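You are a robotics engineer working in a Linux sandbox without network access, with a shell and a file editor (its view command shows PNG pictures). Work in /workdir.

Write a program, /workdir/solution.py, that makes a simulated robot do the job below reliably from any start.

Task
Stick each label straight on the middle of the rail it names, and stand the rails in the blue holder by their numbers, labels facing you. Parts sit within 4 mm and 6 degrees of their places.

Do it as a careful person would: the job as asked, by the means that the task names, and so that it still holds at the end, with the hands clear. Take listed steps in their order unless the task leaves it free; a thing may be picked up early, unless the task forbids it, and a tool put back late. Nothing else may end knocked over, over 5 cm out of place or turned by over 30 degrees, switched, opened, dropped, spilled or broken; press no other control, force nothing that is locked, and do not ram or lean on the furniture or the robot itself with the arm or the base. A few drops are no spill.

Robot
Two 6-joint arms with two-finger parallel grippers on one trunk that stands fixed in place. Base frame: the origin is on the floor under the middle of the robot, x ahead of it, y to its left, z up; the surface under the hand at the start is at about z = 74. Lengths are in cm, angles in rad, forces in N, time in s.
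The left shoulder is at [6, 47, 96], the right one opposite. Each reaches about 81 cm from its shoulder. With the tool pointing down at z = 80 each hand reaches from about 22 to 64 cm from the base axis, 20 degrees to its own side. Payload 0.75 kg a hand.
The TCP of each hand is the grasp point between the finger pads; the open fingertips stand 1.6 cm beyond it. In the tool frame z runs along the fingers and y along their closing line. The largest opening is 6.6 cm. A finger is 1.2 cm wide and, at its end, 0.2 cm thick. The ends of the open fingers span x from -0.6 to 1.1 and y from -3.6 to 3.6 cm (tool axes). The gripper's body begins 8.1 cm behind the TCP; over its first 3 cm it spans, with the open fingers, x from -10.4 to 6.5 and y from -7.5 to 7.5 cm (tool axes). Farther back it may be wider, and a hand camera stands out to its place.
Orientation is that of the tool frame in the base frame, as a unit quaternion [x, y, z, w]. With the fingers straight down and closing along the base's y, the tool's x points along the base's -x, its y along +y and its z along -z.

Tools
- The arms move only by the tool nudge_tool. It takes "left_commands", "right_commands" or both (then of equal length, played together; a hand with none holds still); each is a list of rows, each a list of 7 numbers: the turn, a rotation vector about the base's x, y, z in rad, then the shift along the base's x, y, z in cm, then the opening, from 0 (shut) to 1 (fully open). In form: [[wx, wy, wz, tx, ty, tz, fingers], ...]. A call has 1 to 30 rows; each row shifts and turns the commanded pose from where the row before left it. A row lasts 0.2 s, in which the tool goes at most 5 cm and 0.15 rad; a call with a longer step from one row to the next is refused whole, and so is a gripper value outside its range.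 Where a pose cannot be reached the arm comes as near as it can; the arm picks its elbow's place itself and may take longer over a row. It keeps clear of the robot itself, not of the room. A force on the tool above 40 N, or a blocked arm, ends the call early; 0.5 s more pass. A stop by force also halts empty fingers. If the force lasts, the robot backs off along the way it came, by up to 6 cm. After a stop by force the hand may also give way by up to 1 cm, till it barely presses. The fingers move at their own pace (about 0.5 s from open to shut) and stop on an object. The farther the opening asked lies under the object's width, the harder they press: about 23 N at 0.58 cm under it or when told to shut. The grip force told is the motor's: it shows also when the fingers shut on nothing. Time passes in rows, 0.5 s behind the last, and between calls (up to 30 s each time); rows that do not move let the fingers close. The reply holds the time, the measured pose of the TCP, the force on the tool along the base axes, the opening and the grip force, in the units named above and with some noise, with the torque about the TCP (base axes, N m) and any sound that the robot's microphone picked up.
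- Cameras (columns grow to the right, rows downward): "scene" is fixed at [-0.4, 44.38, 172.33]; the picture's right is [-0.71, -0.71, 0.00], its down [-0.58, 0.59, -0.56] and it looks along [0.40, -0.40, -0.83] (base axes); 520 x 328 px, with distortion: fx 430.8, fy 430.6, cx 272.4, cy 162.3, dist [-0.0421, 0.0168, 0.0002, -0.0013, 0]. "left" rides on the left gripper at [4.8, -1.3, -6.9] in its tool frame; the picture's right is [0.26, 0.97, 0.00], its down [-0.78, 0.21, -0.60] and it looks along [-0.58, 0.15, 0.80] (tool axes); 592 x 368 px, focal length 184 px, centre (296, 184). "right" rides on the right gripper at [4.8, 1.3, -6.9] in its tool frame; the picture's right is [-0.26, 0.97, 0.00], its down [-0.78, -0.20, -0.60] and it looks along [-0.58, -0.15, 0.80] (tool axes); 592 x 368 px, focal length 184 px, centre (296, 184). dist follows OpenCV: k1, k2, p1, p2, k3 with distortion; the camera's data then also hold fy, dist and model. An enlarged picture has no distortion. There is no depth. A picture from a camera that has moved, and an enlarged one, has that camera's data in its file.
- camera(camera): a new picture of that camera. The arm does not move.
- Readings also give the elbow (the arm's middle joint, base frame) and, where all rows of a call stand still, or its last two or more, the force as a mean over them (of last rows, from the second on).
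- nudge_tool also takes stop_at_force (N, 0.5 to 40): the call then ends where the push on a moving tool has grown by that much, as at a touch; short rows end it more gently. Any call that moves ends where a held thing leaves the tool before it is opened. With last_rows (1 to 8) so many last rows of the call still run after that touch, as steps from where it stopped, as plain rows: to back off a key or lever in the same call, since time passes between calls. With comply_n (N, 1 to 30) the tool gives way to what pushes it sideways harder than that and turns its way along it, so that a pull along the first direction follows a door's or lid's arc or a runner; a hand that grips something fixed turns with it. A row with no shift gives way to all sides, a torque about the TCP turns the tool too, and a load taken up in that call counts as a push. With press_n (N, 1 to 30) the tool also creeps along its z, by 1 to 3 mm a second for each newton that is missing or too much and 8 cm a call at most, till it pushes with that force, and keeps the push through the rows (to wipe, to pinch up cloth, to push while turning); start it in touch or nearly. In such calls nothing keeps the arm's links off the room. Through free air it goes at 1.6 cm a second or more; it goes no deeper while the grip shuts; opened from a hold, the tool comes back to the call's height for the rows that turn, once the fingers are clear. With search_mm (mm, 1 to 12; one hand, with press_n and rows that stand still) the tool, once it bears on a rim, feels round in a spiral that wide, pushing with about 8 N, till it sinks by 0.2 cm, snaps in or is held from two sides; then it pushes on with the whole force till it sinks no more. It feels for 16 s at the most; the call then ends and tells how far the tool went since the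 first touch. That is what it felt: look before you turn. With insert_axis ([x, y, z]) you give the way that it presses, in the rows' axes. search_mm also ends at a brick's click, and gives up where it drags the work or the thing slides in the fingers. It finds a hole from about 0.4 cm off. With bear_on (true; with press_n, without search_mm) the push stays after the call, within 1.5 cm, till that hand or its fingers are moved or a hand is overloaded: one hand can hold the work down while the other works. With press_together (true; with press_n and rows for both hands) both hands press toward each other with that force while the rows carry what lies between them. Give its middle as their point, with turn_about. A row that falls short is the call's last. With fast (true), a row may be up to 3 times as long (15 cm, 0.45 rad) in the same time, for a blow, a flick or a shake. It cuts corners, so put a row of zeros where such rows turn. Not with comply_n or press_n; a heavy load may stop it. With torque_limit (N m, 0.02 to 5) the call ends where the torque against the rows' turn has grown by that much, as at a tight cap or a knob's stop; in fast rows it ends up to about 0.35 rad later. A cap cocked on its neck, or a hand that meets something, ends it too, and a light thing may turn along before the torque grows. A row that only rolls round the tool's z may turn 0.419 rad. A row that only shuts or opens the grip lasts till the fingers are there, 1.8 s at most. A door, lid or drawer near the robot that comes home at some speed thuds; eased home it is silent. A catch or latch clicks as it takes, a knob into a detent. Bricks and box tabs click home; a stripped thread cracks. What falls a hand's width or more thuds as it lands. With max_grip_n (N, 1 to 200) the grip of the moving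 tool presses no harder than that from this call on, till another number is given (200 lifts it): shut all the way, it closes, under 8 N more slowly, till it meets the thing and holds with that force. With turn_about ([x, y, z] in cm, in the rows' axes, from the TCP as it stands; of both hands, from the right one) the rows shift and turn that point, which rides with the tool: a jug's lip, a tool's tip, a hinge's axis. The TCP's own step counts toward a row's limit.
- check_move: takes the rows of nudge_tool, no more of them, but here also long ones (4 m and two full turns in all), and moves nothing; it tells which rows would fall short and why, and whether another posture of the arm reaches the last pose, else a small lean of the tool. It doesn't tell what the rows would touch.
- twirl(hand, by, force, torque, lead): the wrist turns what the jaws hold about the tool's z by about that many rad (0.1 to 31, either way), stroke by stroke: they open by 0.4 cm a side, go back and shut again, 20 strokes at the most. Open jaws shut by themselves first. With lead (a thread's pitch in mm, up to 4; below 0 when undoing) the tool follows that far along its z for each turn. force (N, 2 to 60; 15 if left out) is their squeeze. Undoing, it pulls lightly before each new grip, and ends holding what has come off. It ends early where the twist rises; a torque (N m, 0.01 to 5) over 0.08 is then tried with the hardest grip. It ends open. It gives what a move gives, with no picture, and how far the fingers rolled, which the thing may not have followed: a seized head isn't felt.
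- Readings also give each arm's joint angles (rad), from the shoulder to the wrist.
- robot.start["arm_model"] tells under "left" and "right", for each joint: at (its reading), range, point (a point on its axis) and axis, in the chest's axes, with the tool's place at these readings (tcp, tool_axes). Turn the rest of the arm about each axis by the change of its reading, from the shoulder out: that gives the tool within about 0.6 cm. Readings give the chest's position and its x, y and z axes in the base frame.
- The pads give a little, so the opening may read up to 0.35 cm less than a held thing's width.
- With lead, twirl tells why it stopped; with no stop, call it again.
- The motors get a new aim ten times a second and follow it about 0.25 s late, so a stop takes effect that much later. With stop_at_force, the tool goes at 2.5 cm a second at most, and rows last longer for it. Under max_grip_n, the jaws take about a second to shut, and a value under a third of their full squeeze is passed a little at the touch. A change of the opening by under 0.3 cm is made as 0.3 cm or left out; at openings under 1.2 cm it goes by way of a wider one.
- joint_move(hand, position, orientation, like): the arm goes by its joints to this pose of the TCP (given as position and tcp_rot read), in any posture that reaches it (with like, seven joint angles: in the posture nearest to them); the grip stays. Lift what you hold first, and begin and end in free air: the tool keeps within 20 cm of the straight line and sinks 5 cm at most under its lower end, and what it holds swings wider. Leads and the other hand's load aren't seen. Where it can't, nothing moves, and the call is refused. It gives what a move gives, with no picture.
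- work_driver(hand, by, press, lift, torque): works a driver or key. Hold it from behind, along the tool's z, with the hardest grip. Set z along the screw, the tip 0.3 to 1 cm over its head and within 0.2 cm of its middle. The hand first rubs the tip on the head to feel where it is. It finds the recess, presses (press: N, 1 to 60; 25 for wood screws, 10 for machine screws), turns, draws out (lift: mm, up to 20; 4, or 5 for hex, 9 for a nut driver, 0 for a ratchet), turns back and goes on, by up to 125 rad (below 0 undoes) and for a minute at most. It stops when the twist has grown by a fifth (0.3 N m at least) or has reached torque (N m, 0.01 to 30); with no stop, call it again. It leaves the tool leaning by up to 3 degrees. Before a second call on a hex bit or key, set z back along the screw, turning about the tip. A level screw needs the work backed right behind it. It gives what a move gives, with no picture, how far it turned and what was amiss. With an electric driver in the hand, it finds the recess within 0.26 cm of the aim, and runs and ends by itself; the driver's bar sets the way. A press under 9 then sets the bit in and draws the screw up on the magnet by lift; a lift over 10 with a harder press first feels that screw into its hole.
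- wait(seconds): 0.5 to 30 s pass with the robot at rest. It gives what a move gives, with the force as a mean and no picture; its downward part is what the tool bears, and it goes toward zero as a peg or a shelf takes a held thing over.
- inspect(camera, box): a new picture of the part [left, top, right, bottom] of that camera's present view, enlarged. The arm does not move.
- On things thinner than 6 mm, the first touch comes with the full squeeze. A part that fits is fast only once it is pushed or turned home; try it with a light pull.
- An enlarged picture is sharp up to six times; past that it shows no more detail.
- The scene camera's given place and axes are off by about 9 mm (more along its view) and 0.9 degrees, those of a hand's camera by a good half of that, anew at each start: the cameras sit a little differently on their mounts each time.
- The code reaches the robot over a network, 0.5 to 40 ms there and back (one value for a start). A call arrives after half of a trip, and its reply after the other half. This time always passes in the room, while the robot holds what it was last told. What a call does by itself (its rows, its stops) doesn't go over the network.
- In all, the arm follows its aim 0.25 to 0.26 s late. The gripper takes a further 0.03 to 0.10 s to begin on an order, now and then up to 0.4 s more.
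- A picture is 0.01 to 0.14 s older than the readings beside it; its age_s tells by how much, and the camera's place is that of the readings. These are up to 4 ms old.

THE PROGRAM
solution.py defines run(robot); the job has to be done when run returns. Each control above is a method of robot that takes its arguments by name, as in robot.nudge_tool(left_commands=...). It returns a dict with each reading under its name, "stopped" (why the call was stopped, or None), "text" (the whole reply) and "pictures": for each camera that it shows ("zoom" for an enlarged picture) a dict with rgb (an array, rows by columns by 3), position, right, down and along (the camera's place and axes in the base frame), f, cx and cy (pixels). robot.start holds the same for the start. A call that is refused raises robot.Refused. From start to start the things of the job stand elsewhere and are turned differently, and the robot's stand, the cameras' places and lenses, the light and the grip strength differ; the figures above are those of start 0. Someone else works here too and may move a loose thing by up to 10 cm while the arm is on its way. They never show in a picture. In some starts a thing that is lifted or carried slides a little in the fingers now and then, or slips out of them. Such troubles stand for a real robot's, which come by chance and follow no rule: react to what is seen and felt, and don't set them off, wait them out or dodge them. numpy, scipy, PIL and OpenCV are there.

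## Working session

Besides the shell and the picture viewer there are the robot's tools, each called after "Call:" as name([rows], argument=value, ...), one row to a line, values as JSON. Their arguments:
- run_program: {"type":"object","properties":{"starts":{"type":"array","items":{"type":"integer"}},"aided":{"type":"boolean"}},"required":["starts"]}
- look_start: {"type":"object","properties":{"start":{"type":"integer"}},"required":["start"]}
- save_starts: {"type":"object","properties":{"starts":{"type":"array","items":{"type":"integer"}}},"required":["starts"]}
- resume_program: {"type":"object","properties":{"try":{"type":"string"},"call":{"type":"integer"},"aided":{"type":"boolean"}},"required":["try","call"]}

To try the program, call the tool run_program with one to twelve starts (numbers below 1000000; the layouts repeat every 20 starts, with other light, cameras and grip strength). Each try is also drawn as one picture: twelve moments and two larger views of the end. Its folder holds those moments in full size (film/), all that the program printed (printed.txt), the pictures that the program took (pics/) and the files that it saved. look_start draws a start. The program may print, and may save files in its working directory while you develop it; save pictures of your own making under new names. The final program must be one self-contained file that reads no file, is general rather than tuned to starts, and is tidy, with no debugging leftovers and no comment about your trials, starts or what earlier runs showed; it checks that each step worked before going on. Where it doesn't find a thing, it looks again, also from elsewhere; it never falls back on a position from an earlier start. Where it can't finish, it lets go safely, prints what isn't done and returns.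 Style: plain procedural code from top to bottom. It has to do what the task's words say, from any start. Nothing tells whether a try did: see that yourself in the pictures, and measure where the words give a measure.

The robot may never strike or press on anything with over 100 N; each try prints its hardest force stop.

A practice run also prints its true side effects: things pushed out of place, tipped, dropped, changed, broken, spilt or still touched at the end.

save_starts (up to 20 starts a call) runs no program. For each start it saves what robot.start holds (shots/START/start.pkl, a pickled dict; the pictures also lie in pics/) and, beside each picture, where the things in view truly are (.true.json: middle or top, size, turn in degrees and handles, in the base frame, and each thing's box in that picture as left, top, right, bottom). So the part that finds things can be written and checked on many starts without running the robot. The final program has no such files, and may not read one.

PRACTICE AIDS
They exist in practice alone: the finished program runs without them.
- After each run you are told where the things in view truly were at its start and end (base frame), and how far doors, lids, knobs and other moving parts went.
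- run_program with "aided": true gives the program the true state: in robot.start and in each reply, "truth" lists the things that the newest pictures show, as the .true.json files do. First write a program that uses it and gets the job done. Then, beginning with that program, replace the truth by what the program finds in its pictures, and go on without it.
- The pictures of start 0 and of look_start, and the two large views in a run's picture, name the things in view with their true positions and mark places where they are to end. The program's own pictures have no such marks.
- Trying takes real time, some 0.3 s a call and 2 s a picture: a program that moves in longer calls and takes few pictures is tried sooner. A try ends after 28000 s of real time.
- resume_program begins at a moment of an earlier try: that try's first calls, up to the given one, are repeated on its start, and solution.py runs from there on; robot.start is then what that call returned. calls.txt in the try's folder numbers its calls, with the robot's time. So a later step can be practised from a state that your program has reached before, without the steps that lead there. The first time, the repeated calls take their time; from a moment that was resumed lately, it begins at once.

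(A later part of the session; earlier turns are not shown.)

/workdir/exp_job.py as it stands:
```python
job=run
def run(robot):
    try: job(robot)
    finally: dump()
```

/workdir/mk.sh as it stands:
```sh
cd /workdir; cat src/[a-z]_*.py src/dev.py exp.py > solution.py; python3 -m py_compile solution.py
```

```bash
cd /workdir; cat src/e_survey.py src/f_plan.py
```

```text
# ---------------------------------------------------------------- looking round

# TCP (y toward the arm's own side), heading toward the middle, pitch and roll in degrees
LOOKOUTS = [((32, 15, 106), 20, 92, 0), ((36, 10, 104), 0, 92, -90), ((38, 33, 104), 0, 88, -90),
            ((40, 25, 104), 15, 75, 0), ((32, 47, 106), 0, 92, 0)]
MORE_LOOKOUTS = [((40, 55, 104), 0, 80, -90), ((34, 8, 100), 60, 85, 0), ((34, 25, 100), 0, 108, 0),
                 ((42, 40, 105), 10, 68, 0), ((42, 10, 104), 25, 72, 0), ((34, 30, 100), 30, 95, 90)]
FINGER_BOX = (148, 92, 444, 276)
THINGS = ("holder", "dispenser", *RAIL_LENGTH)
PRINT = np.array([(x, y, 0) for y in np.arange(1.0, 2.9, 0.1) for x in np.arange(-1.85, 1.9, 0.1)])
NUMERALS = {1: [[(0.15, 0.72), (0.52, 0.92), (0.52, 0.08)], [(0.12, 0.08), (0.92, 0.08)]],
            2: [[(0.14, 0.72), (0.27, 0.9), (0.7, 0.9), (0.84, 0.7), (0.66, 0.48), (0.14, 0.08), (0.9, 0.08)]],
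            3: [[(0.14, 0.75), (0.3, 0.92), (0.7, 0.92), (0.83, 0.72), (0.6, 0.53), (0.38, 0.53), (0.7, 0.5),
                 (0.86, 0.28), (0.7, 0.08), (0.28, 0.08), (0.1, 0.25)]],
            4: [[(0.7, 0.02), (0.7, 0.93), (0.1, 0.29), (0.98, 0.29)]]}


def lookout(hand, where, heading, pitch, roll):
    side = 1 if hand == "left" else -1
    return shift(where[0], side * where[1], where[2]) @ pointing(-side * rad(heading), rad(pitch), -side * rad(roll))


def park(hand):
    travel(hand, lookout(hand, *LOOKOUTS[-1]), 1.5)


def take_turn(hand):
    """The arms work one at a time: the other one waits over its own side."""
    if S.get("working") not in (hand, None):
        park(S["working"])
    S["working"] = hand


def scan(view, names):
    """Measure the named things in a picture, the known ones first; returns those that it shows."""
    return [name for name in sorted(names, key=lambda n: n not in S["where"]) if find(view, name)]


def survey():
    """Find everything, and learn on the way how the arms and cameras really sit."""
    for hand in HANDS:
        park(hand)
    views = []
    for lookouts in (LOOKOUTS, MORE_LOOKOUTS):
        for hand in ("right", "left"):
            for k, stand in enumerate(lookouts):
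                if lookouts is MORE_LOOKOUTS and len(S["where"]) == len(THINGS):
                    break
                take_turn(hand)
                travel(hand, lookout(hand, *stand), 1.5)
                if k < 4:
                    set_grip(hand, (3.5, FULL_GAP)[k % 2])
                    measure_fingers(look(hand, FINGER_BOX))
                    set_grip(hand, FULL_GAP)
                views.append(look(hand))
                scan(views[-1], THINGS)
    missing = [name for name in THINGS if name not in S["where"]]
    if "holder" in missing or "dispenser" in missing:
        raise Trouble("can't find the " + " or the ".join(missing))
    map_table(views)


def viewpoints(hand, point, distance):
    """Free poses from which the camera looks down at a point, the best first."""
    radial, obstacles = yaw_of(point - SHOULDER[hand]), room()
    load = LABEL_BALLS if S["label in hand"] and hand == "right" else None
    for pitch in (95, 80, 65):
        for heading, roll in ((0, 0), (0, 90), (0, -90), (45, 0), (-45, 0), (45, 90), (-45, -90)):
            T = shift(*point) @ pointing(radial + rad(heading), rad(pitch), rad(roll)) @ shift(z=-distance)
            if passable(hand, [T], obstacles, FULL_GAP, 3, load):
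                yield T


def search(name, hands):
    """Look for a thing that isn't where it was: from over its last place, then from all the lookouts."""
    last = place(name)[:3, 3] if name in S["index"] else np.array([35.0, 0, 75])
    stands = [(hand, T) for hand in hands for T in list(viewpoints(hand, last, 24))[:2]]
    stands += [(hand, lookout(hand, *stand)) for hand in hands for stand in LOOKOUTS + MORE_LOOKOUTS]
    for hand, T in stands:
        take_turn(hand)
        travel(hand, T, 1.5)
        view = look(hand)
        if discover(view, name):
            scan(view, [other for other, where in S["where"].items() if where == "table" and other != name])
            return
        if name in S["on rail"] and is_standing(view, name):
            S["where"][name] = "holder"
            return
    raise Trouble(f"can't find the {name}")


def doubt(name, by=0.5):
    """Allow for a thing having shifted a little."""
    i = S["index"][name]
    S["P"][i, i] += np.diag(np.square((by, by, by / 12)))


def sight(view, name):
    """Measure a thing afresh; True if the picture fixes its place well."""
    doubt(name)
    hand = view["hand"]
    if not find(view, name):
        return False
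    _, H = sensitivity(lambda x: inv(camera_pose(view, x)) @ place(name, x), [hand, hand + " camera", name], S["x"])
    return np.diag(H @ S["P"] @ H.T)[:2].max() < 0.15 ** 2


def best_match(cost):
    """The one-to-one pairing of rows with columns that costs least."""
    return min(permutations(range(len(cost))), key=lambda p: sum(row[k] for row, k in zip(cost, p)))


def label_patch(view, T, area):
    """The tones in a part of the label that lies at T."""
    x, y = np.meshgrid(np.linspace(*area[:2], 24), np.linspace(*area[2:], 32))
    return tones(sample(view["light"], pixels(view, apply(inv(camera_pose(view)) @ T, np.dstack([x, y, 0 * x])))))


def shades(view, points):
    """The lightness at points given in the camera's axes, and which of them are in sight."""
    uv = pixels(view, points)
    return sample(np.log(view["light"].mean(2)), uv), sample(view["hidden"], uv, 1) == 0


def copy_print(view, T):
    """The print on the upper part of the label that lies at T."""
    spread = np.diag(np.square((0.2, 0.2, 0.02, 0.005, 0.005, 0.01)))
    seen = fit_edges(view, LABEL_MODEL, inv(camera_pose(view)) @ T, spread, (3, 2, 2), view["hidden"])["pose"]
    return shades(view, apply(seen, [PRINT]))[0][0]


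def match_print(view, name, T, tilts=(0,)):
    """Find the upper end of a label that lies near T, and may rise behind that end.  Returns its
    x, y, turn and tilt from there, or None if it isn't seen."""
    end, across, back = inv(camera_pose(view)) @ T @ shift(y=3), PRINT[:, 0], PRINT[:, 1] - 3
    guesses = np.array(list(product(np.arange(-1, 1.1, 0.2), np.arange(-1.6, 1.7, 0.2), (-0.08, 0, 0.08), tilts)))
    steps = np.array(list(product((0, -1, 1), repeat=4))) * (0.1, 0.1, 0.04, 0.08 * (len(tilts) > 1))
    for k in range(14):
        x, y, yaw, tilt = guesses.T[..., None]
        c, s, along = np.cos(yaw), np.sin(yaw), back * np.cos(tilt)
        got, seen = shades(view, apply(end, np.dstack([x + c * across - s * along, y + s * across + c * along,
                                                       -back * np.sin(tilt)])))
        share = seen.mean(1, keepdims=True) + 1e-6
        a, b = ((v - (v * seen).mean(1, keepdims=True) / share) * seen for v in (got, S["print"][name]))
        likeness = (a * b).sum(1) / np.maximum(norm(a, axis=1), 0.25 * norm(b, axis=1) + 1e-6) / (norm(b, axis=1) + 1e-6)
        likeness *= np.minimum(share[:, 0] / 0.35, 1)
        best = guesses[likeness.argmax()]
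        guesses = best + steps * 0.8 ** k
    say("match", name, best[:2].round(2), np.degrees(best[2:]).round(1), likeness.max().round(2))  # DEV
    return best if likeness.max() > 0.75 else None


def read_labels(views):
    """Which rail each label names, by its swatch, and which number it bears."""
    numerals = []
    for strokes in NUMERALS.values():
        canvas = np.zeros((32, 24), np.uint8)
        cv2.polylines(canvas, [np.int32(np.multiply(s, (24, 32))) for s in strokes], False, 255, 4)
        numerals.append(cv2.GaussianBlur(np.float32(canvas), (0, 0), 1.5).ravel())
    colour_cost, number_cost, prints = np.zeros((4, 4)), np.zeros((4, 4)), []
    for k in range(4):
        T = place("dispenser") @ label_slot(k)
        clear = [view for view in views if (kinds_at(view, apply(
            inv(camera_pose(view)) @ T, [rectangle(-2, 2, 1, 3)])) != KINDS.index("unseen")).all()]
        if not clear:
            return False
        prints.append(np.mean([copy_print(view, T) for view in clear], axis=0))
        for view in clear:
            paper = np.median(label_patch(view, T, (-1.9, -1.7, -2.5, 2.5)), axis=(0, 1))
            swatch = np.median(label_patch(view, T, (0.3, 1.4, 1.4, 2.4)), axis=(0, 1)) - paper
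            colour_cost[k] += [norm((swatch + COLOURS["white"][0] - COLOURS[name][0]) * (1, 2, 2))
                               for name in RAIL_LENGTH]
            ink = -label_patch(view, T, (-1.62, -0.3, 1.1, 2.78))[..., 0].ravel()
            number_cost[k] -= np.corrcoef(ink, numerals)[0, 1:]
    names = [list(RAIL_LENGTH)[k] for k in best_match(colour_cost)]
    S["on liner"], S["print"] = {name: label_slot(k) for k, name in enumerate(names)}, dict(zip(names, prints))
    S["number"] = {name: k + 1 for name, k in zip(names, best_match(number_cost))}
    say(colour_cost.round(1).tolist(), number_cost.round(1).tolist(), S["number"])  # DEV
    return True


def study_labels():
    """Look closely at the labels from several sides, which also trues up the right arm."""
    take_turn("right")
    views = []
    for heading, pitch, roll, distance in ((0, 95, 0, 14), (35, 70, 0, 14), (-35, 75, 90, 14), (10, 75, 90, 9),
                                           (-35, 75, 0, 14), (0, 85, 0, 20), (0, 85, -90, 18), (0, 70, 0, 20)):
        T = place("dispenser") @ pointing(rad(90 + heading), rad(pitch), rad(roll)) @ shift(-2, 0, -distance)
        if passable("right", [T], room(), FULL_GAP, 2):
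            travel("right", T, 1.0)
            before, view = place("dispenser"), look("right")
            if not find(view, "dispenser"):
                search("dispenser", ["right"])
            views = views + [view] if norm(difference(before, place("dispenser"))[:2]) < 1.5 else []
            if len(views) >= 3 and read_labels(views):
                return
    if not read_labels(views):
        raise Trouble("can't read the labels")


# ---------------------------------------------------------------- planning

UP = shift(z=5)
ENOUGH = 0.5        # the least clearance of a planned move that the cameras guide

# Moves with a label.  Each row: opening, pitch in degrees, and the y and z of the fingertip on its glue side.
OVER_RAIL = [(0, 60, -4, 9), (0, 50, 0.3, 5.4), (0, 50, 0.3, 4)]
LAYING = [(0, 50, z * z / 8 - 2.3, z) for z in (3.3, 2.9, 2.5, 2.2, 1.9, 1.65, 1.4, 1.15, 0.9)]
LETTING_GO = [(2.0, 50, -2.96, 0.26), (2.4, 68, -3.15, 0.25), (2.8, 85, -3.35, 0.25), (3.2, 100, -3.5, 0.6)]
PULLING_OFF = [(3.2, 100, -3.5, 0.25), (4.4, 100, -4.7, 0.5), (4.4, 100, -4.7, 3)]
PK = dict(under=0.55, r=2.3, R=2.3, top=0.78)


def at_label(T, opening, pitch, y, z):
    """The tool at a label whose frame is T, with the fingers closing across the paper."""
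    return T @ shift(0, y, z) @ pointing(np.pi / 2, rad(pitch), np.pi / 2) @ shift(*((0, opening / 2, 0) - TIP))


def in_steps(rows):
    """The move from the first row through the others, in steps so small that the arm keeps to it."""
    steps = []
    for a, b in zip(rows, rows[1:]):
        count = int(max(np.abs(np.subtract(b, a)) / (0.41, 6.1, 0.31, 0.31))) + 1
        steps += [(0.4 * round(opening / 0.4), *rest) for opening, *rest in np.linspace(a, b, count + 1)[1:]]
    return steps


def picking(pitch):
    """The way in under a label's free end, up along the arc that this end describes, and off the liner."""
    c, s = np.cos(rad(pitch)), np.sin(rad(pitch))
    wide = min(max(2.8, 0.4 * round(1.55 / c / 0.4)), 6.4)
    under = min(PK['under'], wide * c - 0.5)
    rises = np.linspace(0, 2.25 * np.sin(PK['top']), 4)
    ends = [(-3.6, 0)] + [(PK['R'] - np.sqrt(PK['R'] ** 2 - z * z) - 0.6 - PK['r'], z) for z in rises]
    arc = [(y + under * c, z - under * s) for y, z in ends]
    return ([(wide, pitch, -3.6, 4.5)] + [(wide, pitch, *point) for point in arc] + [(1.2, pitch, *arc[-1])],
            [(0, pitch, y, z) for y, z in ((-1.0, 2), (-0.5, 3.5), (0.3, 5), (0, 9))])


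def plan_pick(name):
    """The pitch at which the rail's label can be taken; None if there is none."""
    T, obstacles, short = place("dispenser") @ S["on liner"][name], room(), {}
    for least, pitch in product((0.1, -0.7, -1.5), (65, 60, 70, 55, 75, 50, 45, 80)):
        way_in, peeling = ([at_label(T, *row) for row in part] for part in picking(pitch))
        if (pitch not in short and passable("right", way_in[:-1], obstacles, picking(pitch)[0][0][0], least)
                and passable("right", way_in[-2:] + peeling, obstacles, 0, least)):
            short[pitch] = shortfall("right", [shift(x=-0.3) @ G for G in way_in])
            if short[pitch] == 0:
                break
    say("short", short)  # DEV
    return min(short, key=short.get, default=None)


def can_label(name, T):
    poses = [at_label(T @ ON_FACE, *row) for row in OVER_RAIL[1:2] + LETTING_GO + PULLING_OFF[1:]]
    return passable("right", poses, room([name]), 2.4, ENOUGH, step=4)


def grasp_pose(along, pitch):
    """The tool in a rail's frame, across its width and leaning toward its lower end."""
    return shift(0, along, 0.45 * abs(np.cos(rad(pitch))) - 0.55) @ pointing(-np.pi / 2, rad(pitch)) @ shift(*-TIP)


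def raising(name, T, twist, drag):
    """Poses of a rail that is tipped up over its lower end, turned by twist and lifted.  With drag,
    that end trails along the table toward the hand."""
    hinge = shift(0, -RAIL_LENGTH[name] / 2, -RAIL_THICKNESS / 2)
    return [shift(z=0.25 * min(a / 20, 1) + max(a - 70, 0) / 10) @ T @ hinge
            @ shift(y=drag * RAIL_LENGTH[name] * (1 - np.cos(rad(a)))) @ about_z(twist * (a / 90) ** (1 + drag))
            @ about_x(rad(a)) @ inv(hinge) for a in range(0, 91, 10)]


def over_pocket(name, height):
    """An upright rail with its lower end this high over the holder's top."""
    return shift(z=HOLDER_HEIGHT - POCKET_FLOOR + height) @ standing(name)


def way_to_holder(name, upright):
    """From upright on the table to over the pocket, coming in from the front."""
    over = over_pocket(name, 2.0)
    return [shift(z=over[2, 3] - upright[2, 3]) @ upright, over @ shift(z=4), over]


def end_grasps(name):
    """The hands and grasps with which the rail can be put in its pocket."""
    found, obstacles = [], room([name])
    for hand, pitch in product(("right", "left"), (65, 55, 75, 85)):
        G = grasp_pose(RAIL_LENGTH[name] / 2 - 2.6, pitch)
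        seated = standing(name) @ G
        if passable(hand, [over_pocket(name, 2.0) @ G, seated, seated @ shift(z=-4)], obstacles, 6.2, 0.1):
            found.append((hand, G))
    return found


def plan_standing(name, T, grasps):
    """Hand, grasp, twist and drag that take a rail lying at T to its pocket; None if there are none."""
    obstacles, total = room([name]), wrap(value("holder")[2] - yaw_of(T[:2, 0]))
    for hand, G in grasps:
        if not passable(hand, [UP @ T @ G, T @ G], obstacles, FULL_GAP, ENOUGH):
            continue
        load = rail_balls(name, inv(G))
        for drag, twist in product((0, 0.5, 1), (total, total / 2)):
            poses = raising(name, T, twist, drag)
            if passable(hand, [R @ G for R in poses + way_to_holder(name, poses[-1])], obstacles, RAIL_WIDTH, 0.4, load, 4):
                return hand, G, twist, drag
    return None


CARRY_GRASPS = [about_z(half_turn) @ grasp_pose(along, pitch)
                for along, pitch in sorted(product((0, 2.5, -2.5, 4, -4), (90, 75, 105, 60, 120)),
                                           key=lambda g: g[0] ** 2 + abs(g[1] - 90) / 3) for half_turn in (0, np.pi)]


def lifting(name, T, hand, G, obstacles, least):
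    """Poses in which a hand lifts a rail from T, drawing it out first if need be; None if it can't."""
    if not passable(hand, [UP @ T @ G, T @ G], obstacles, FULL_GAP, least, step=5):
        return None
    least = min(0.2, room_around(rail_balls(name, T), obstacles).min() - 0.15)
    for out in (0, 2.5, -2.5, 5, -5, 10, -10):
        poses = [UP @ T] if out == 0 else [T @ shift(z=0.6), T @ shift(0, out, 0.6), UP @ T @ shift(y=out)]
        if passable(hand, [R @ G for R in [T] + poses], obstacles, RAIL_WIDTH, least, rail_balls(name, inv(G))):
            return poses
    return None


def ways_to_lift(name, T):
    """All the hands and grasps that lift a rail from T, the roomy ones first."""
    obstacles, found = room([name]), {}
    for least, k, hand in product((0.85, 0.2), range(len(CARRY_GRASPS)), HANDS):
        if (hand, k) not in found and not (hand == "right" and S["label in hand"]):
            if poses := lifting(name, T, hand, CARRY_GRASPS[k], obstacles, least):
                found[hand, k] = poses
    return [(hand, CARRY_GRASPS[k], poses) for (hand, k), poses in found.items()]


def free_places(name):
    """Places on the table with room round the rail, the roomy ones before the holder first."""
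    obstacles, found, handy = room([name]), [], place("holder") @ shift(y=-15)
    for x, y, yaw in product(range(22, 60, 2), range(-54, 40, 3), rad(range(0, 180, 15))):
        T = shift(x, y, value("table")[0] + RAIL_THICKNESS / 2) @ about_z(yaw)
        balls = np.vstack([rail_balls(name, T), rail_balls(name, UP @ T)])
        space = min(room_around(balls, obstacles).min(), on_map("to rim", balls).min() - 1)
        if space > 1.2:
            found.append((norm(T[:2, 3] - handy[:2, 3]) / 7 - min(space, 3.5), T))
    return [T @ about_z(half_turn) for _, T in sorted(found, key=lambda f: f[0]) for half_turn in (0, np.pi)]


def directions(name, T):
    """The frames that a rail at T may be given: a bare rail has no top end yet."""
    return [T] if name in S["on rail"] else [T, T @ about_z(np.pi)]


def plan_carry(name, suits, tries=None):
    """Hand, grasp, lift and goal of the next carry that brings a rail to a place that suits, of which
    only so many are tried; None if there is none."""
    obstacles, places, goals = room([name]), free_places(name), []
    ways = ways_to_lift(name, place(name))
    nudge = shift(0.6, 0.6) @ about_z(0.05)

    def way_to(goal, ways):
        return next(((hand, G, poses, T) for hand, G, poses in ways for T in directions(name, goal)
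                     if passable(hand, [UP @ T @ G, T @ G], obstacles, FULL_GAP, 0.85, step=5)), None)

    for T in places[:tries] if ways else ():
        if all(suits(T @ N) for N in (np.eye(4), nudge, inv(nudge))):
            goals.append(T)
            if plan := way_to(T, ways):
                return plan
            if len(goals) == 25:
                break
    halfway = (plan for T in places if (plan := way_to(T, ways)))
    for plan in islice(halfway, 0, 600 if goals else 0, 7):
        onward = ways_to_lift(name, plan[3])
        if any(way_to(goal, onward) for goal in goals):
            return plan
    return None
```

```bash
cd /workdir; cat src/g_rails.py src/h_labels.py src/i_job.py src/dev.py
```

```text
# ---------------------------------------------------------------- handling the rails

def check_place(hand, name, planned):
    """Measure a thing that the hand is about to work on; it has to be where the plan has it."""
    if not sight(look(hand), name):
        slide(hand, shift(z=3) @ tool_pose(hand), within=None)
        search(name, [hand] + [other for other in HANDS if other != hand])
    off = difference(planned, place(name))
    say("check", name, off[[0, 1, 5]].round(2))  # DEV
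    if S["where"][name] != "table" or norm(off[:2]) > 1.5 or abs(off[5]) > 0.12:
        raise Trouble(f"the {name} is not where it was")


def check_grip(hand, name):
    if abs(gap(hand) - RAIL_WIDTH) > 0.35:
        if S["where"][name] == hand:
            set_place(name, pose(name))
        S["lost"].add(name)
        raise Trouble(f"the {name} rail is not in the fingers")


def sight_held(hand, name):
    """Measure how the rail lies in the hand; returns the picture with the rail masked, or None."""
    check_grip(hand, name)
    view, i = look(hand), S["index"]["slip"]
    for doubt_factor, share in ((1, 0.86), (5, 0.65)):
        S["P"][i, i] += np.diag(np.square(doubt_factor * np.array((0.02, 0.25, 0.15, 0.03, 0.004, 0.006))))
        if measure(view, in_sight(view, name, pose(name), model_of(name)), lambda x: inv(mount(hand, x)) @ in_hand(x),
                   ["slip", hand + " camera"], view["hidden"], least=(40, share)):
            cover(view, view["hidden"], apply(inv(mount(hand)) @ in_hand(), corners(shape(name)[0][1])), 2)
            say("slip", value("slip").round(2))  # DEV
            return view
    say("held rail not measured")  # DEV
    return None


def take(hand, name, G):
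    """Grip a lying rail across its width."""
    planned = place(name)
    take_turn(hand)
    set_grip(hand, FULL_GAP)
    travel(hand, UP @ planned @ G)
    check_place(hand, name, planned)
    slide(hand, shift(z=2.2) @ place(name) @ G)
    check_place(hand, name, place(name))
    if not slide(hand, place(name) @ G, within=0.15):
        raise Trouble(f"the fingers met something at the {name} rail")
    set_grip(hand, 0)
    show("shut", hand)  # DEV
    check_grip(hand, name)
    S["where"][name], S["grasp"], S["way"] = hand, inv(G), [place(name)]
    add_unknown("slip", np.zeros(6), (0.05, 0.2, 0.2, 0.02, 0.01, 0.01))


def put_down(hand, name, T):
    """Lay the held rail at T, from over it, and let go."""
    sight_held(hand, name)
    slide(hand, shift(z=1.2) @ T @ inv(in_hand()), within=0.25)
    slide(hand, shift(z=0.05) @ T @ inv(in_hand()), step=1.0, within=None)
    check_grip(hand, name)
    set_place(name, pose(name))
    set_grip(hand, FULL_GAP)
    slide(hand, UP @ tool_pose(hand), within=None)
    check_place(hand, name, place(name))


def carry(name, hand, G, lift, goal):
    planned = place(name)
    take(hand, name, G)
    S["way"] += [place(name) @ inv(planned) @ T for T in lift]
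    slide(hand, *[T @ G for T in S["way"][1:]], step=2.0, within=None)
    sight_held(hand, name)
    travel(hand, UP @ goal @ G)
    put_down(hand, name, goal)


def depth_in_pocket(hand, name):
    """Measure the held rail and the holder: how far the rail's lower end is under the holder's top."""
    view = sight_held(hand, name)
    if view is None:
        raise Trouble(f"can't see how the {name} rail lies in the hand")
    refine(view, "holder")
    say("end", apply(inv(over_pocket(name, 0) @ shift(y=-RAIL_LENGTH[name] / 2)) @ pose(name), (0, -RAIL_LENGTH[name] / 2, 0)).round(2), S["reading"][hand + "_ft_force"])  # DEV
    return over_pocket(name, 0)[2, 3] - pose(name)[2, 3]


def insert(hand, name):
    """Line the rail up over its pocket and lower it; where it catches on the rim, lift it and try
    again a little aside."""
    for x, z in ((0, 0), (0, 0), (0, 1), (0, -1), (1, 0), (-1, 0), (1, 1), (-1, -1), (1, -1), (-1, 1)):
        aside = shift(0.45 * x, 0, 0.4 * z)
        for height in (1.2, 0.7):
            slide(hand, over_pocket(name, height) @ aside @ inv(in_hand()), step=1.0, within=0.12 * height)
            depth_in_pocket(hand, name)
        for height in (0.45, 0.2, -0.05):
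            slide(hand, over_pocket(name, height) @ aside @ inv(in_hand()), within=None)
        for depth in (0.9, 2.4, HOLDER_HEIGHT - POCKET_FLOOR):
            slide(hand, over_pocket(name, -depth) @ aside @ inv(in_hand()), step=1.0, within=None)
            if depth_in_pocket(hand, name) < 0.7 * depth - 0.15:
                break
        else:
            return
    raise Trouble(f"the {name} rail won't go into its pocket")


def stand(name, hand, G, twist, drag):
    """Take a rail by its top end, raise it and lower it into its pocket."""
    take(hand, name, G)
    poses = raising(name, place(name), twist, drag)
    S["way"] = poses + way_to_holder(name, poses[-1])
    slide(hand, *[T @ G for T in poses[1:]], step=2.0, within=None)
    depth_in_pocket(hand, name)
    slide(hand, *[T @ inv(in_hand()) for T in way_to_holder(name, poses[-1])], step=2.0, within=None)
    depth_in_pocket(hand, name)
    insert(hand, name)
    set_grip(hand, 6.3)
    S["where"][name] = "holder"
    slide(hand, tool_pose(hand) @ shift(z=-4), within=None)
    if not is_standing(look(hand), name):
        S["lost"].add(name)
        raise Trouble(f"the {name} rail doesn't stand in its pocket")


# ---------------------------------------------------------------- handling the labels

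TOLERANCE = (0.4, 0.4, rad(6))      # of a label's place: across, along and in its turn
SLIDING_TILT = rad(7)               # a label that lies flatter than this has begun to stick


def lead_label(T, rows, within=None, touching=False):
    """Go through rows of a move with a label, which lies or is to lie at T."""
    for row in rows:
        if not slide("right", at_label(T, *row), within=within, opening=row[0], touching=touching):
            raise Trouble("the fingers met something at the label")


def label_frame(off):
    """The frame of a label whose upper end is off its goal by x, y and a turn."""
    return shift(off[0], off[1] + 3) @ about_z(off[2]) @ shift(y=-3)


def errors(T):
    return np.array([T[0, 3], T[1, 3], yaw_of(T[:2, 0])])


def pick_label(name):
    """Get a fingertip under the label's free end, pinch it and peel it off the dispenser."""
    take_turn("right")
    pitch, planned, slot = plan_pick(name), place("dispenser"), S["on liner"][name]
    if pitch is None:
        raise Trouble(f"can't get at the {name} label")
    way_in, peeling = picking(pitch)
    say("pick", name, pitch)  # DEV
    set_grip("right", way_in[0][0])
    travel("right", at_label(planned @ slot, *way_in[0]))
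    check_place("right", "dispenser", planned)
    lead_label(place("dispenser") @ slot, way_in[1:2], 0.12)
    check_place("right", "dispenser", place("dispenser"))
    T = place("dispenser") @ slot
    lead_label(T, in_steps(way_in[1:]))
    set_grip("right", 0)
    slide("right", *[at_label(T, *row) for row in peeling], within=None)
    view = look("right")
    depth_truth(name)  # DEV
    sight(view, "dispenser")
    off = match_print(view, name, place("dispenser") @ slot)
    if off is not None:
        S["on liner"][name] = slot @ label_frame(off)
        raise Trouble(f"the {name} label stayed on the dispenser")
    del S["on liner"][name]
    S["label in hand"] = name


def sight_label(name, tilts=(0,)):
    """Measure a rail and the label on it; returns the label's frame on the rail's face and how
    steeply it rises behind its upper end, or None twice."""
    view = look("right")
    bare = dict(view, hidden=view["hidden"].copy())
    cover(bare, bare["hidden"], apply(inv(camera_pose(view)) @ place(name) @ ON_FACE, corners((2.3, 3.5, 0))))
    off = match_print(view, name, place(name) @ ON_FACE, tilts) if sight(bare, name) else None
    view["marks"] = bare.get("marks", [])  # DEV
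    say("tip", apply(inv(place(name) @ ON_FACE) @ tool_pose("right"), TIP - (0, gap("right") / 2, 0)).round(2), rail_error(name))  # DEV
    return (None, None) if off is None else (label_frame(off), off[3])


def lay_label(name):
    """Lower the held label step by step.  While only its far edge touches it still slides, and is steered
    to the rail's middle.  Returns the frame on the rail that the moves refer to."""
    aim, k = shift(y=0.3), 0
    for attempt in range(30):
        lead_label(place(name) @ ON_FACE @ aim, [LAYING[k]])
        seen, tilt = sight_label(name, (0.05, 0.25, 0.45, 0.65))
        worst = 0 if seen is None else max(abs(errors(seen)) / TOLERANCE)
        if seen is not None and (tilt > SLIDING_TILT or k == 0):
            aim = between(np.eye(4), inv(seen), 0.8) @ aim
            k += worst < 0.4 + 4 * max(tilt - 2 * SLIDING_TILT, 0) + attempt / 50
        else:
            k += 1 if worst < 0.8 or attempt > 18 else -1
        if k == len(LAYING):
            break
    lead_label(place(name) @ ON_FACE @ aim, LAYING[k:])
    return aim


def stick_label(name):
    """Lay the held label on its rail, pin it with the front finger and draw the other one off its glue."""
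    planned = place(name)
    take_turn("right")
    travel("right", at_label(planned @ ON_FACE, *OVER_RAIL[0]))
    check_place("right", name, planned)
    lead_label(place(name) @ ON_FACE, OVER_RAIL[1:2], 0.15)
    check_place("right", name, place(name))
    lead_label(place(name) @ ON_FACE, OVER_RAIL[2:])
    aim = lay_label(name)
    say("aim", errors(aim).round(2))  # DEV
    set_grip("right", LETTING_GO[0][0])
    S["label in hand"], S["on rail"][name] = None, ON_FACE
    for k in range(len(LETTING_GO) - 1):
        sight_label(name, (0, 0.1))
        lead_label(place(name) @ ON_FACE @ aim, in_steps(LETTING_GO[k:k + 2]))
    sight_label(name, (0, 0.1))  # DEV
    T = place(name) @ ON_FACE @ aim
    lead_label(T, PULLING_OFF[:-1], touching=True)
    lead_label(T, PULLING_OFF[-1:])


def press_label(name):
    """Dab the label down all over, and measure where it sits."""
    seen, _ = sight_label(name)
    S["on rail"][name] = ON_FACE if seen is None else ON_FACE @ seen
    T = place(name) @ S["on rail"][name]
    for opening, x in ((4.4, -1.1), (4.4, 1.1), (1.4, 1.1), (1.4, -1.1)):
        lead_label(T @ shift(x), [(opening, 90, -opening / 2, z) for z in (0.8, -0.3)], touching=True)
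        slide("right", shift(z=1.3) @ tool_pose("right"), within=None)
    lead_label(T, [(FULL_GAP, 90, -FULL_GAP / 2, 4)])
    seen, _ = sight_label(name)
    if seen is not None:
        S["on rail"][name] = ON_FACE @ seen
        say("LABEL", name, errors(seen).round(2))  # DEV
    label_truth(name)  # DEV


# ---------------------------------------------------------------- the job

def advance(name):
    """Take the next step with a rail: carry it to a place that suits, label it, or stand it."""
    if name not in S["where"] or name in S["lost"]:
        search(name, ["right", "left"])
        return S["lost"].discard(name)
    grasps = end_grasps(name)

    def can_stand(T):
        return plan_standing(name, T, grasps)

    def labels(T):
        return can_label(name, T)

    def suits_both(T):
        return labels(T) and can_stand(T)

    needs = [(can_stand, None)] if name in S["on rail"] else [(suits_both, 800), (labels, None)]
    for suits, tries in needs:
        T = next((T for T in directions(name, place(name)) if suits(T)), None)
        if T is None:
            if plan := plan_carry(name, suits, tries):
                say("carry", name, plan[0], plan[3][:2, 3].round(0))  # DEV
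                return carry(name, *plan)
        elif name in S["on rail"]:
            return stand(name, *can_stand(T))
        else:
            value(name)[2] = yaw_of(T[:2, 0])
            if S["label in hand"] != name:
                pick_label(name)
            stick_label(name)
            return press_label(name)
    raise Trouble(f"no way to handle the {name} rail where it lies")


def put_back(hand, name):
    """Take a held rail back the way it came and let go of it."""
    check_grip(hand, name)
    nearest = np.argmin([norm(difference(pose(name), T) * (1, 1, 1, 15, 15, 15)) for T in S["way"]])
    if nearest:
        travel(hand, S["way"][nearest] @ inv(in_hand()))
        slide(hand, *[T @ inv(in_hand()) for T in S["way"][nearest:0:-1]], step=2.0, within=None)
    put_down(hand, name, S["way"][0])


def recover():
    """After a setback: lay down what is held, and get the working hand up and free."""
    hand = S.get("working", "right")
    try:
        for name in held_by(hand):
            put_back(hand, name)
    except Trouble as trouble:
        print("Setback:", trouble)
    if not held_by(hand):
        if not (hand == "right" and S["label in hand"]) and gap(hand) > 1:
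            set_grip(hand, min(gap(hand) + 1, FULL_GAP))
        path = line(hand, [tool_pose(hand), shift(z=3) @ tool_pose(hand)])
        if path:
            follow(hand, path)


def work():
    """Do the rails one by one, the short ones first, so that no finger works beside a taller one."""
    setbacks = dict.fromkeys(RAIL_LENGTH, 0)
    for _ in range(80):
        todo = [name for name in RAIL_LENGTH if S["where"].get(name) != "holder" or name in S["lost"]]
        name = S["label in hand"] or min(todo, key=lambda n: setbacks[n] // 3, default=None)
        if name is None or setbacks[name] == 9:
            return
        try:
            advance(name)
        except Trouble as trouble:
            print("Setback:", trouble)
            say("SETBACK", trouble); mishap(name)  # DEV
            setbacks[name] += 1
            recover()


def run(robot):
    begin(robot)
    try:
        survey()
        study_labels()
        work()
        for hand in HANDS:
            park(hand)
    except (Trouble, robot.Refused) as trouble:
        print("Stopped:", trouble)
    for name in RAIL_LENGTH:
        if name not in S["on rail"]:
            print(f"Not done: the {name} rail has no label.")
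        elif (abs(errors(S["on rail"][name])) > TOLERANCE).any():
            print(f"Not done: the label is not true on the middle of the {name} rail.")
        if S["where"].get(name) != "holder" or name in S["lost"]:
            print(f"Not done: the {name} rail is not in the holder.")


# ---- development helpers
import pickle
np.set_printoptions(precision=3,suppress=True,linewidth=170)
VIEWS={}; NOTES=[]; DEV=dict(n=0,tag='',save=True)
def log_view(v):
    DEV['n']+=1; v['name']=n=f"{DEV['n']:03d}{DEV['tag']}"; v['x']=S['x'].copy(); v['index']=dict(S['index']); VIEWS[n]=v
    if DEV['n']>30:
        for k in list(VIEWS)[:-3]: VIEWS[k].pop('light',0); VIEWS[k].pop('kinds',0)
def note(v,model,fit,names,ok):
    what=[n for n in names if n not in HANDS and 'camera' not in n and n!='table'] or ['fingers']
    NOTES.append(f"{v.get('name')} {'+'.join(what)} {'ok' if ok else 'NO'} {fit['count']} {fit['share']:.2f}")
    v.setdefault('marks',[]).append((pixels(v,apply(fit['pose'],model[:,:3])),fit['good'],fit['seen'],ok))
def drawn(v):
    im=v['rgb'][...,::-1].copy()
    for uv,good,seen,ok in v.get('marks',[]):
        for j,u in enumerate(uv):
            col=((0,255,0) if ok else (0,255,255)) if good[j] else (0,0,255) if seen[j] else (255,0,0)
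            if np.abs(u).max()<3000: cv2.circle(im,tuple(int(x) for x in u*16),10,col,-1,cv2.LINE_AA,4)
    return im
def proj(pic,P):
    d=np.atleast_2d(P)-pic['position']; z=d@pic['along']
    return np.stack([pic['f']*(d@pic['right'])/z+pic['cx'],pic['f']*(d@pic['down'])/z+pic['cy']],-1)
def zoom_scene(n,P,half=28):
    u,v=proj(DEV.get('scene') or S['robot'].start['pictures']['scene'],P)[0]; r=S['robot'].inspect(camera='scene',box=[int(b) for b in [max(0,u-half*1.58),max(0,v-half),min(520,u+half*1.58),min(328,v+half)]])
    cv2.imwrite(n+'.png',r['pictures']['zoom']['rgb'][...,::-1]); return r
def truth(name,r=None):
    for t in (r or S['robot'].wait(seconds=.5)).get('truth',[]):
        if t['name']==name: return t
def dump():
    pickle.dump({k:v for k,v in S.items() if k not in('robot','views')},open('state.pkl','wb'))
    pickle.dump({n:{k:a for k,a in v.items() if k not in('light','kinds','marks')} for n,v in VIEWS.items()},open('views.pkl','wb'))
    for n,v in VIEWS.items(): cv2.imwrite(n+'.jpg',drawn(v),[cv2.IMWRITE_JPEG_QUALITY,92])
    open('notes.txt','w').write('\n'.join(NOTES)+'\n')
def say(*a): print(f"[{S['reading']['time']:.0f}s #{DEV['n']}]",*a,file=open('log.txt','a'))
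def show(n,h='right'):
    r=S['reading']; say(n,tool_pose(h)[:3,3].round(2),r[h+'_ft_force'],'gap',r[h+'_finger_gap'],r[h+'_grip_force'],r['stopped'] or '',{k:v for k,v in r.items() if 'sound' in k or 'short' in k or 'heard' in k} or '')
def tell(name):
    t=truth(name); say('  truth',name,t and (t['centre'],t['yaw'],t['tilt'],t['foot_top_z']))
def both(n,h='right'):
    if not DEV.get('zoom'): return
    r=S['robot'].inspect(camera=h,box=[196,90,376,202]); k=DEV['z']=DEV.get('z',0)+1
    cv2.imwrite(f'z{k:02d}.png',r['pictures']['zoom']['rgb'][...,::-1]); zoom_scene(f'z{k:02d}s',apply(tool_pose(h),TIP),20); say('zoom',k,n)
def label_truth(name):
    r=S['robot'].wait(seconds=.5); t=truth(name+' rail label',r); b=truth(name+' rail',r)
    if t and b:
        B=shift(*b['centre'])@about_z(rad(b['yaw'])); say('   TRUE label on rail',apply(inv(B),t['centre']).round(2),t['yaw']-b['yaw'],t['tilt'],t['foot_top_z'],'rail',b['centre'],b['yaw'])
def restore(robot,path):
    S.clear(); S.update(pickle.load(open(f'/workdir/runs/{path}/state.pkl','rb'))); S['robot']=robot; S['reading']=robot.wait(seconds=.5)
    DEV['scene']=robot.camera(camera='scene')['pictures']['scene']
def rail_error(name):
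    r=S['robot'].wait(seconds=.5); b=truth(name+' rail',r); t=truth(name+' rail label',r)
    if not (b and t): return ''
    B=inv(place(name)); return 'rail true-est',apply(B,b['centre'])[:2].round(2).tolist(),b['centre'][:2],'label',(apply(B,t['centre'])-apply(B,b['centre'])).round(2).tolist()
def mishap(name):
    say('  reading',S['reading']['stopped'],[S['reading'][h+'_finger_gap'] for h in HANDS])
    DEV['m']=DEV.get('m',0)+1; r=S['robot'].inspect(camera='scene',box=[100,60,480,300]); cv2.imwrite(f"m{DEV['m']}.png",r['pictures']['zoom']['rgb'][...,::-1]); say('  truth',truth(name+' rail',r) and [truth(name+' rail',r)[k] for k in('centre','yaw','tilt')])
def depth_truth(name):
    t=truth(name+' rail label')
    if t: say('depth',(3-(apply(inv(tool_pose('right')),t['centre'])-TIP)[2]).round(2),(apply(inv(tool_pose('right')),t['centre'])-TIP)[:2].round(2))
```

View /workdir/start0/pics/000_scene.png

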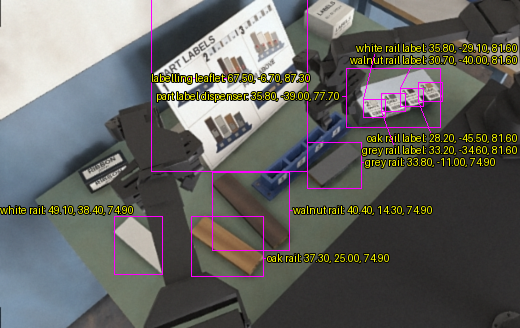

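```bash
cd /workdir; cp exp_job.py exp.py; bash mk.sh; cat lg.sh sm.py; (OMP_NUM_THREADS=1 timeout 550 python3 an18.py 0 10 > v/p0.txt 2>&1 &) ; OMP_NUM_THREADS=1 timeout 550 python3 an18.py 10 20 > v/p1.txt 2>&1; sleep 5; cat v/p0.txt v/p1.txt | cut -c1-220
```

```text
d=${1:-$(ls -d runs/* | tail -1)}; python3 - $d <<'P'
import sys,re
out=[]
for l in open(sys.argv[1]+'/log.txt'):
    l=re.sub(r"\('rail true-est'.*'label',",'',l.rstrip()); t,r=l.split(']',1); r=re.sub(r' +',' ',r)
    if out and out[-1][0]==t.split('#')[1]: out[-1][1]+=' |'+r
    else: out.append([t.split('#')[1],r])
for n,r in out: print('#'+n,r[:230])
P
cat $d/printed.txt | head -20
import sys,re,glob
pat=sys.argv[1] if len(sys.argv)>1 else sorted(glob.glob('runs/*'))[-1][5:8]
for d in sorted(glob.glob(f'runs/{pat}*')):
    try: L=open(d+'/log.txt').read().split('\n')
    except: print(d,'no log'); continue
    out=[]; stage=None; seq=[]; n=0
    for l in L:
        if not l: continue
        t,r=l.split(']',1); r=r.strip(); k=t.split('#')[1]
        if r.startswith('pick'): seq=[]; stage='pick'; n=0
        if r.startswith('match') and stage:
            v=re.findall(r'-?\d+\.?\d*',r); n+=1
            if stage=='go': seq.append(v[1])
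            else: last=v[1]
        if r.startswith('aim'): stage='go'; seq=[f'n{n-1}',last]
        if r.startswith('LABEL'): out.append(' '.join(seq[:-2])+' => '+re.sub(r'\s+',' ',r[6:])); stage=None
        if r.startswith('SETBACK'): out.append(f'#{k} '+r)
        if r.startswith('truth'): out[-1]+=' '+r
        if r.startswith('held rail not'): out.append(f'#{k} unmeasured')
    print(d[5:],' | '.join(out))
0 [55, 75, 75, 70] gre:#*r0.5 oak:L#*r0 whi:L#*r0 wal:L#*r0.5  9s
1 [75, 70, 75, 75] gre:R#*r0 oak:R#*r0 whi:L#*r0.5 wal:R#*r0  19s
2 [70, 65, 65, 65] gre:R#*r0 oak:R#*r0 whi:L#*r0 wal:R#*r0  15s
3 [70, 70, 65, 65] gre:R#*r0.5 oak:R#*r0.5 whi:L#*r0 wal:R#*r0  14s
4 [70, 70, 75, 70] gre:Rd#*r0 oak:L#*r0 whi:L#*r0 wal:Ld#*r0.5  14s
5 [70, 70, 70, 65] gre:R#*r0 oak:Ld#*r0 whi:L#*r0 wal:Ld#*r0.5  14s
6 [70, 70, 65, 65] gre:R#*r0 oak:L#*r0 whi:L#*r0 wal:R#*r0  14s
7 [65, 65, 65, 65] gre:R#*r0 oak:R#*r0 whi:L#*r0 wal:R#*r0  18s
8 [70, 75, 70, 65] gre:#*r0 oak:L#*r0 whi:L#*r0.5 wal:L#*r0.5  10s
9 [65, 70, 70, 65] gre:R#*r0 oak:R#*r0 whi:L#*r0.5 wal:R#*r0  13s
10 [70, 70, 70, 70] gre:R#*r0 oak:Ld#*r0 whi:L#*r0.5 wal:L#*r0.5  13s
11 [70, 65, 65, 65] gre:R#*r0 oak:R#*r0 whi:L#R*r0.5 wal:R#*r0  29s
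12 [65, 65, 70, 70] gre:R#*r0 oak:L#*r0 whi:L#*r0.5 wal:L#*r0.5  13s
13 [65, 65, 65, 65] gre:R#*r0 oak:L#*r0 whi:L#*r0 wal:R#*r0.5  15s
14 [70, 70, 65, 65] gre:R#*r0 oak:L#*r0 whi:L#*r0 wal:L#*r0  13s
15 [65, 65, 65, 65] gre:R#*r0.5 oak:L#*r0 whi:L#*r0 wal:L#*r0  14s
16 [65, 70, 70, 65] gre:R#*r1 oak:L#*r0 whi:L#*r0.5 wal:L#*r0.5  13s
17 [65, 65, 65, 65] gre:#*r0 oak:R#*r0 whi:L#*r0 wal:R#*r0  14s
18 [65, 70, 70, 65] gre:#*r0 oak:R#*r0 whi:LR#*r0 wal:R#*r0  17s
19 [65, 65, 65, 65] gre:R#*r0 oak:R#*r0 whi:L#*r0 wal:R#*r0  9s
```

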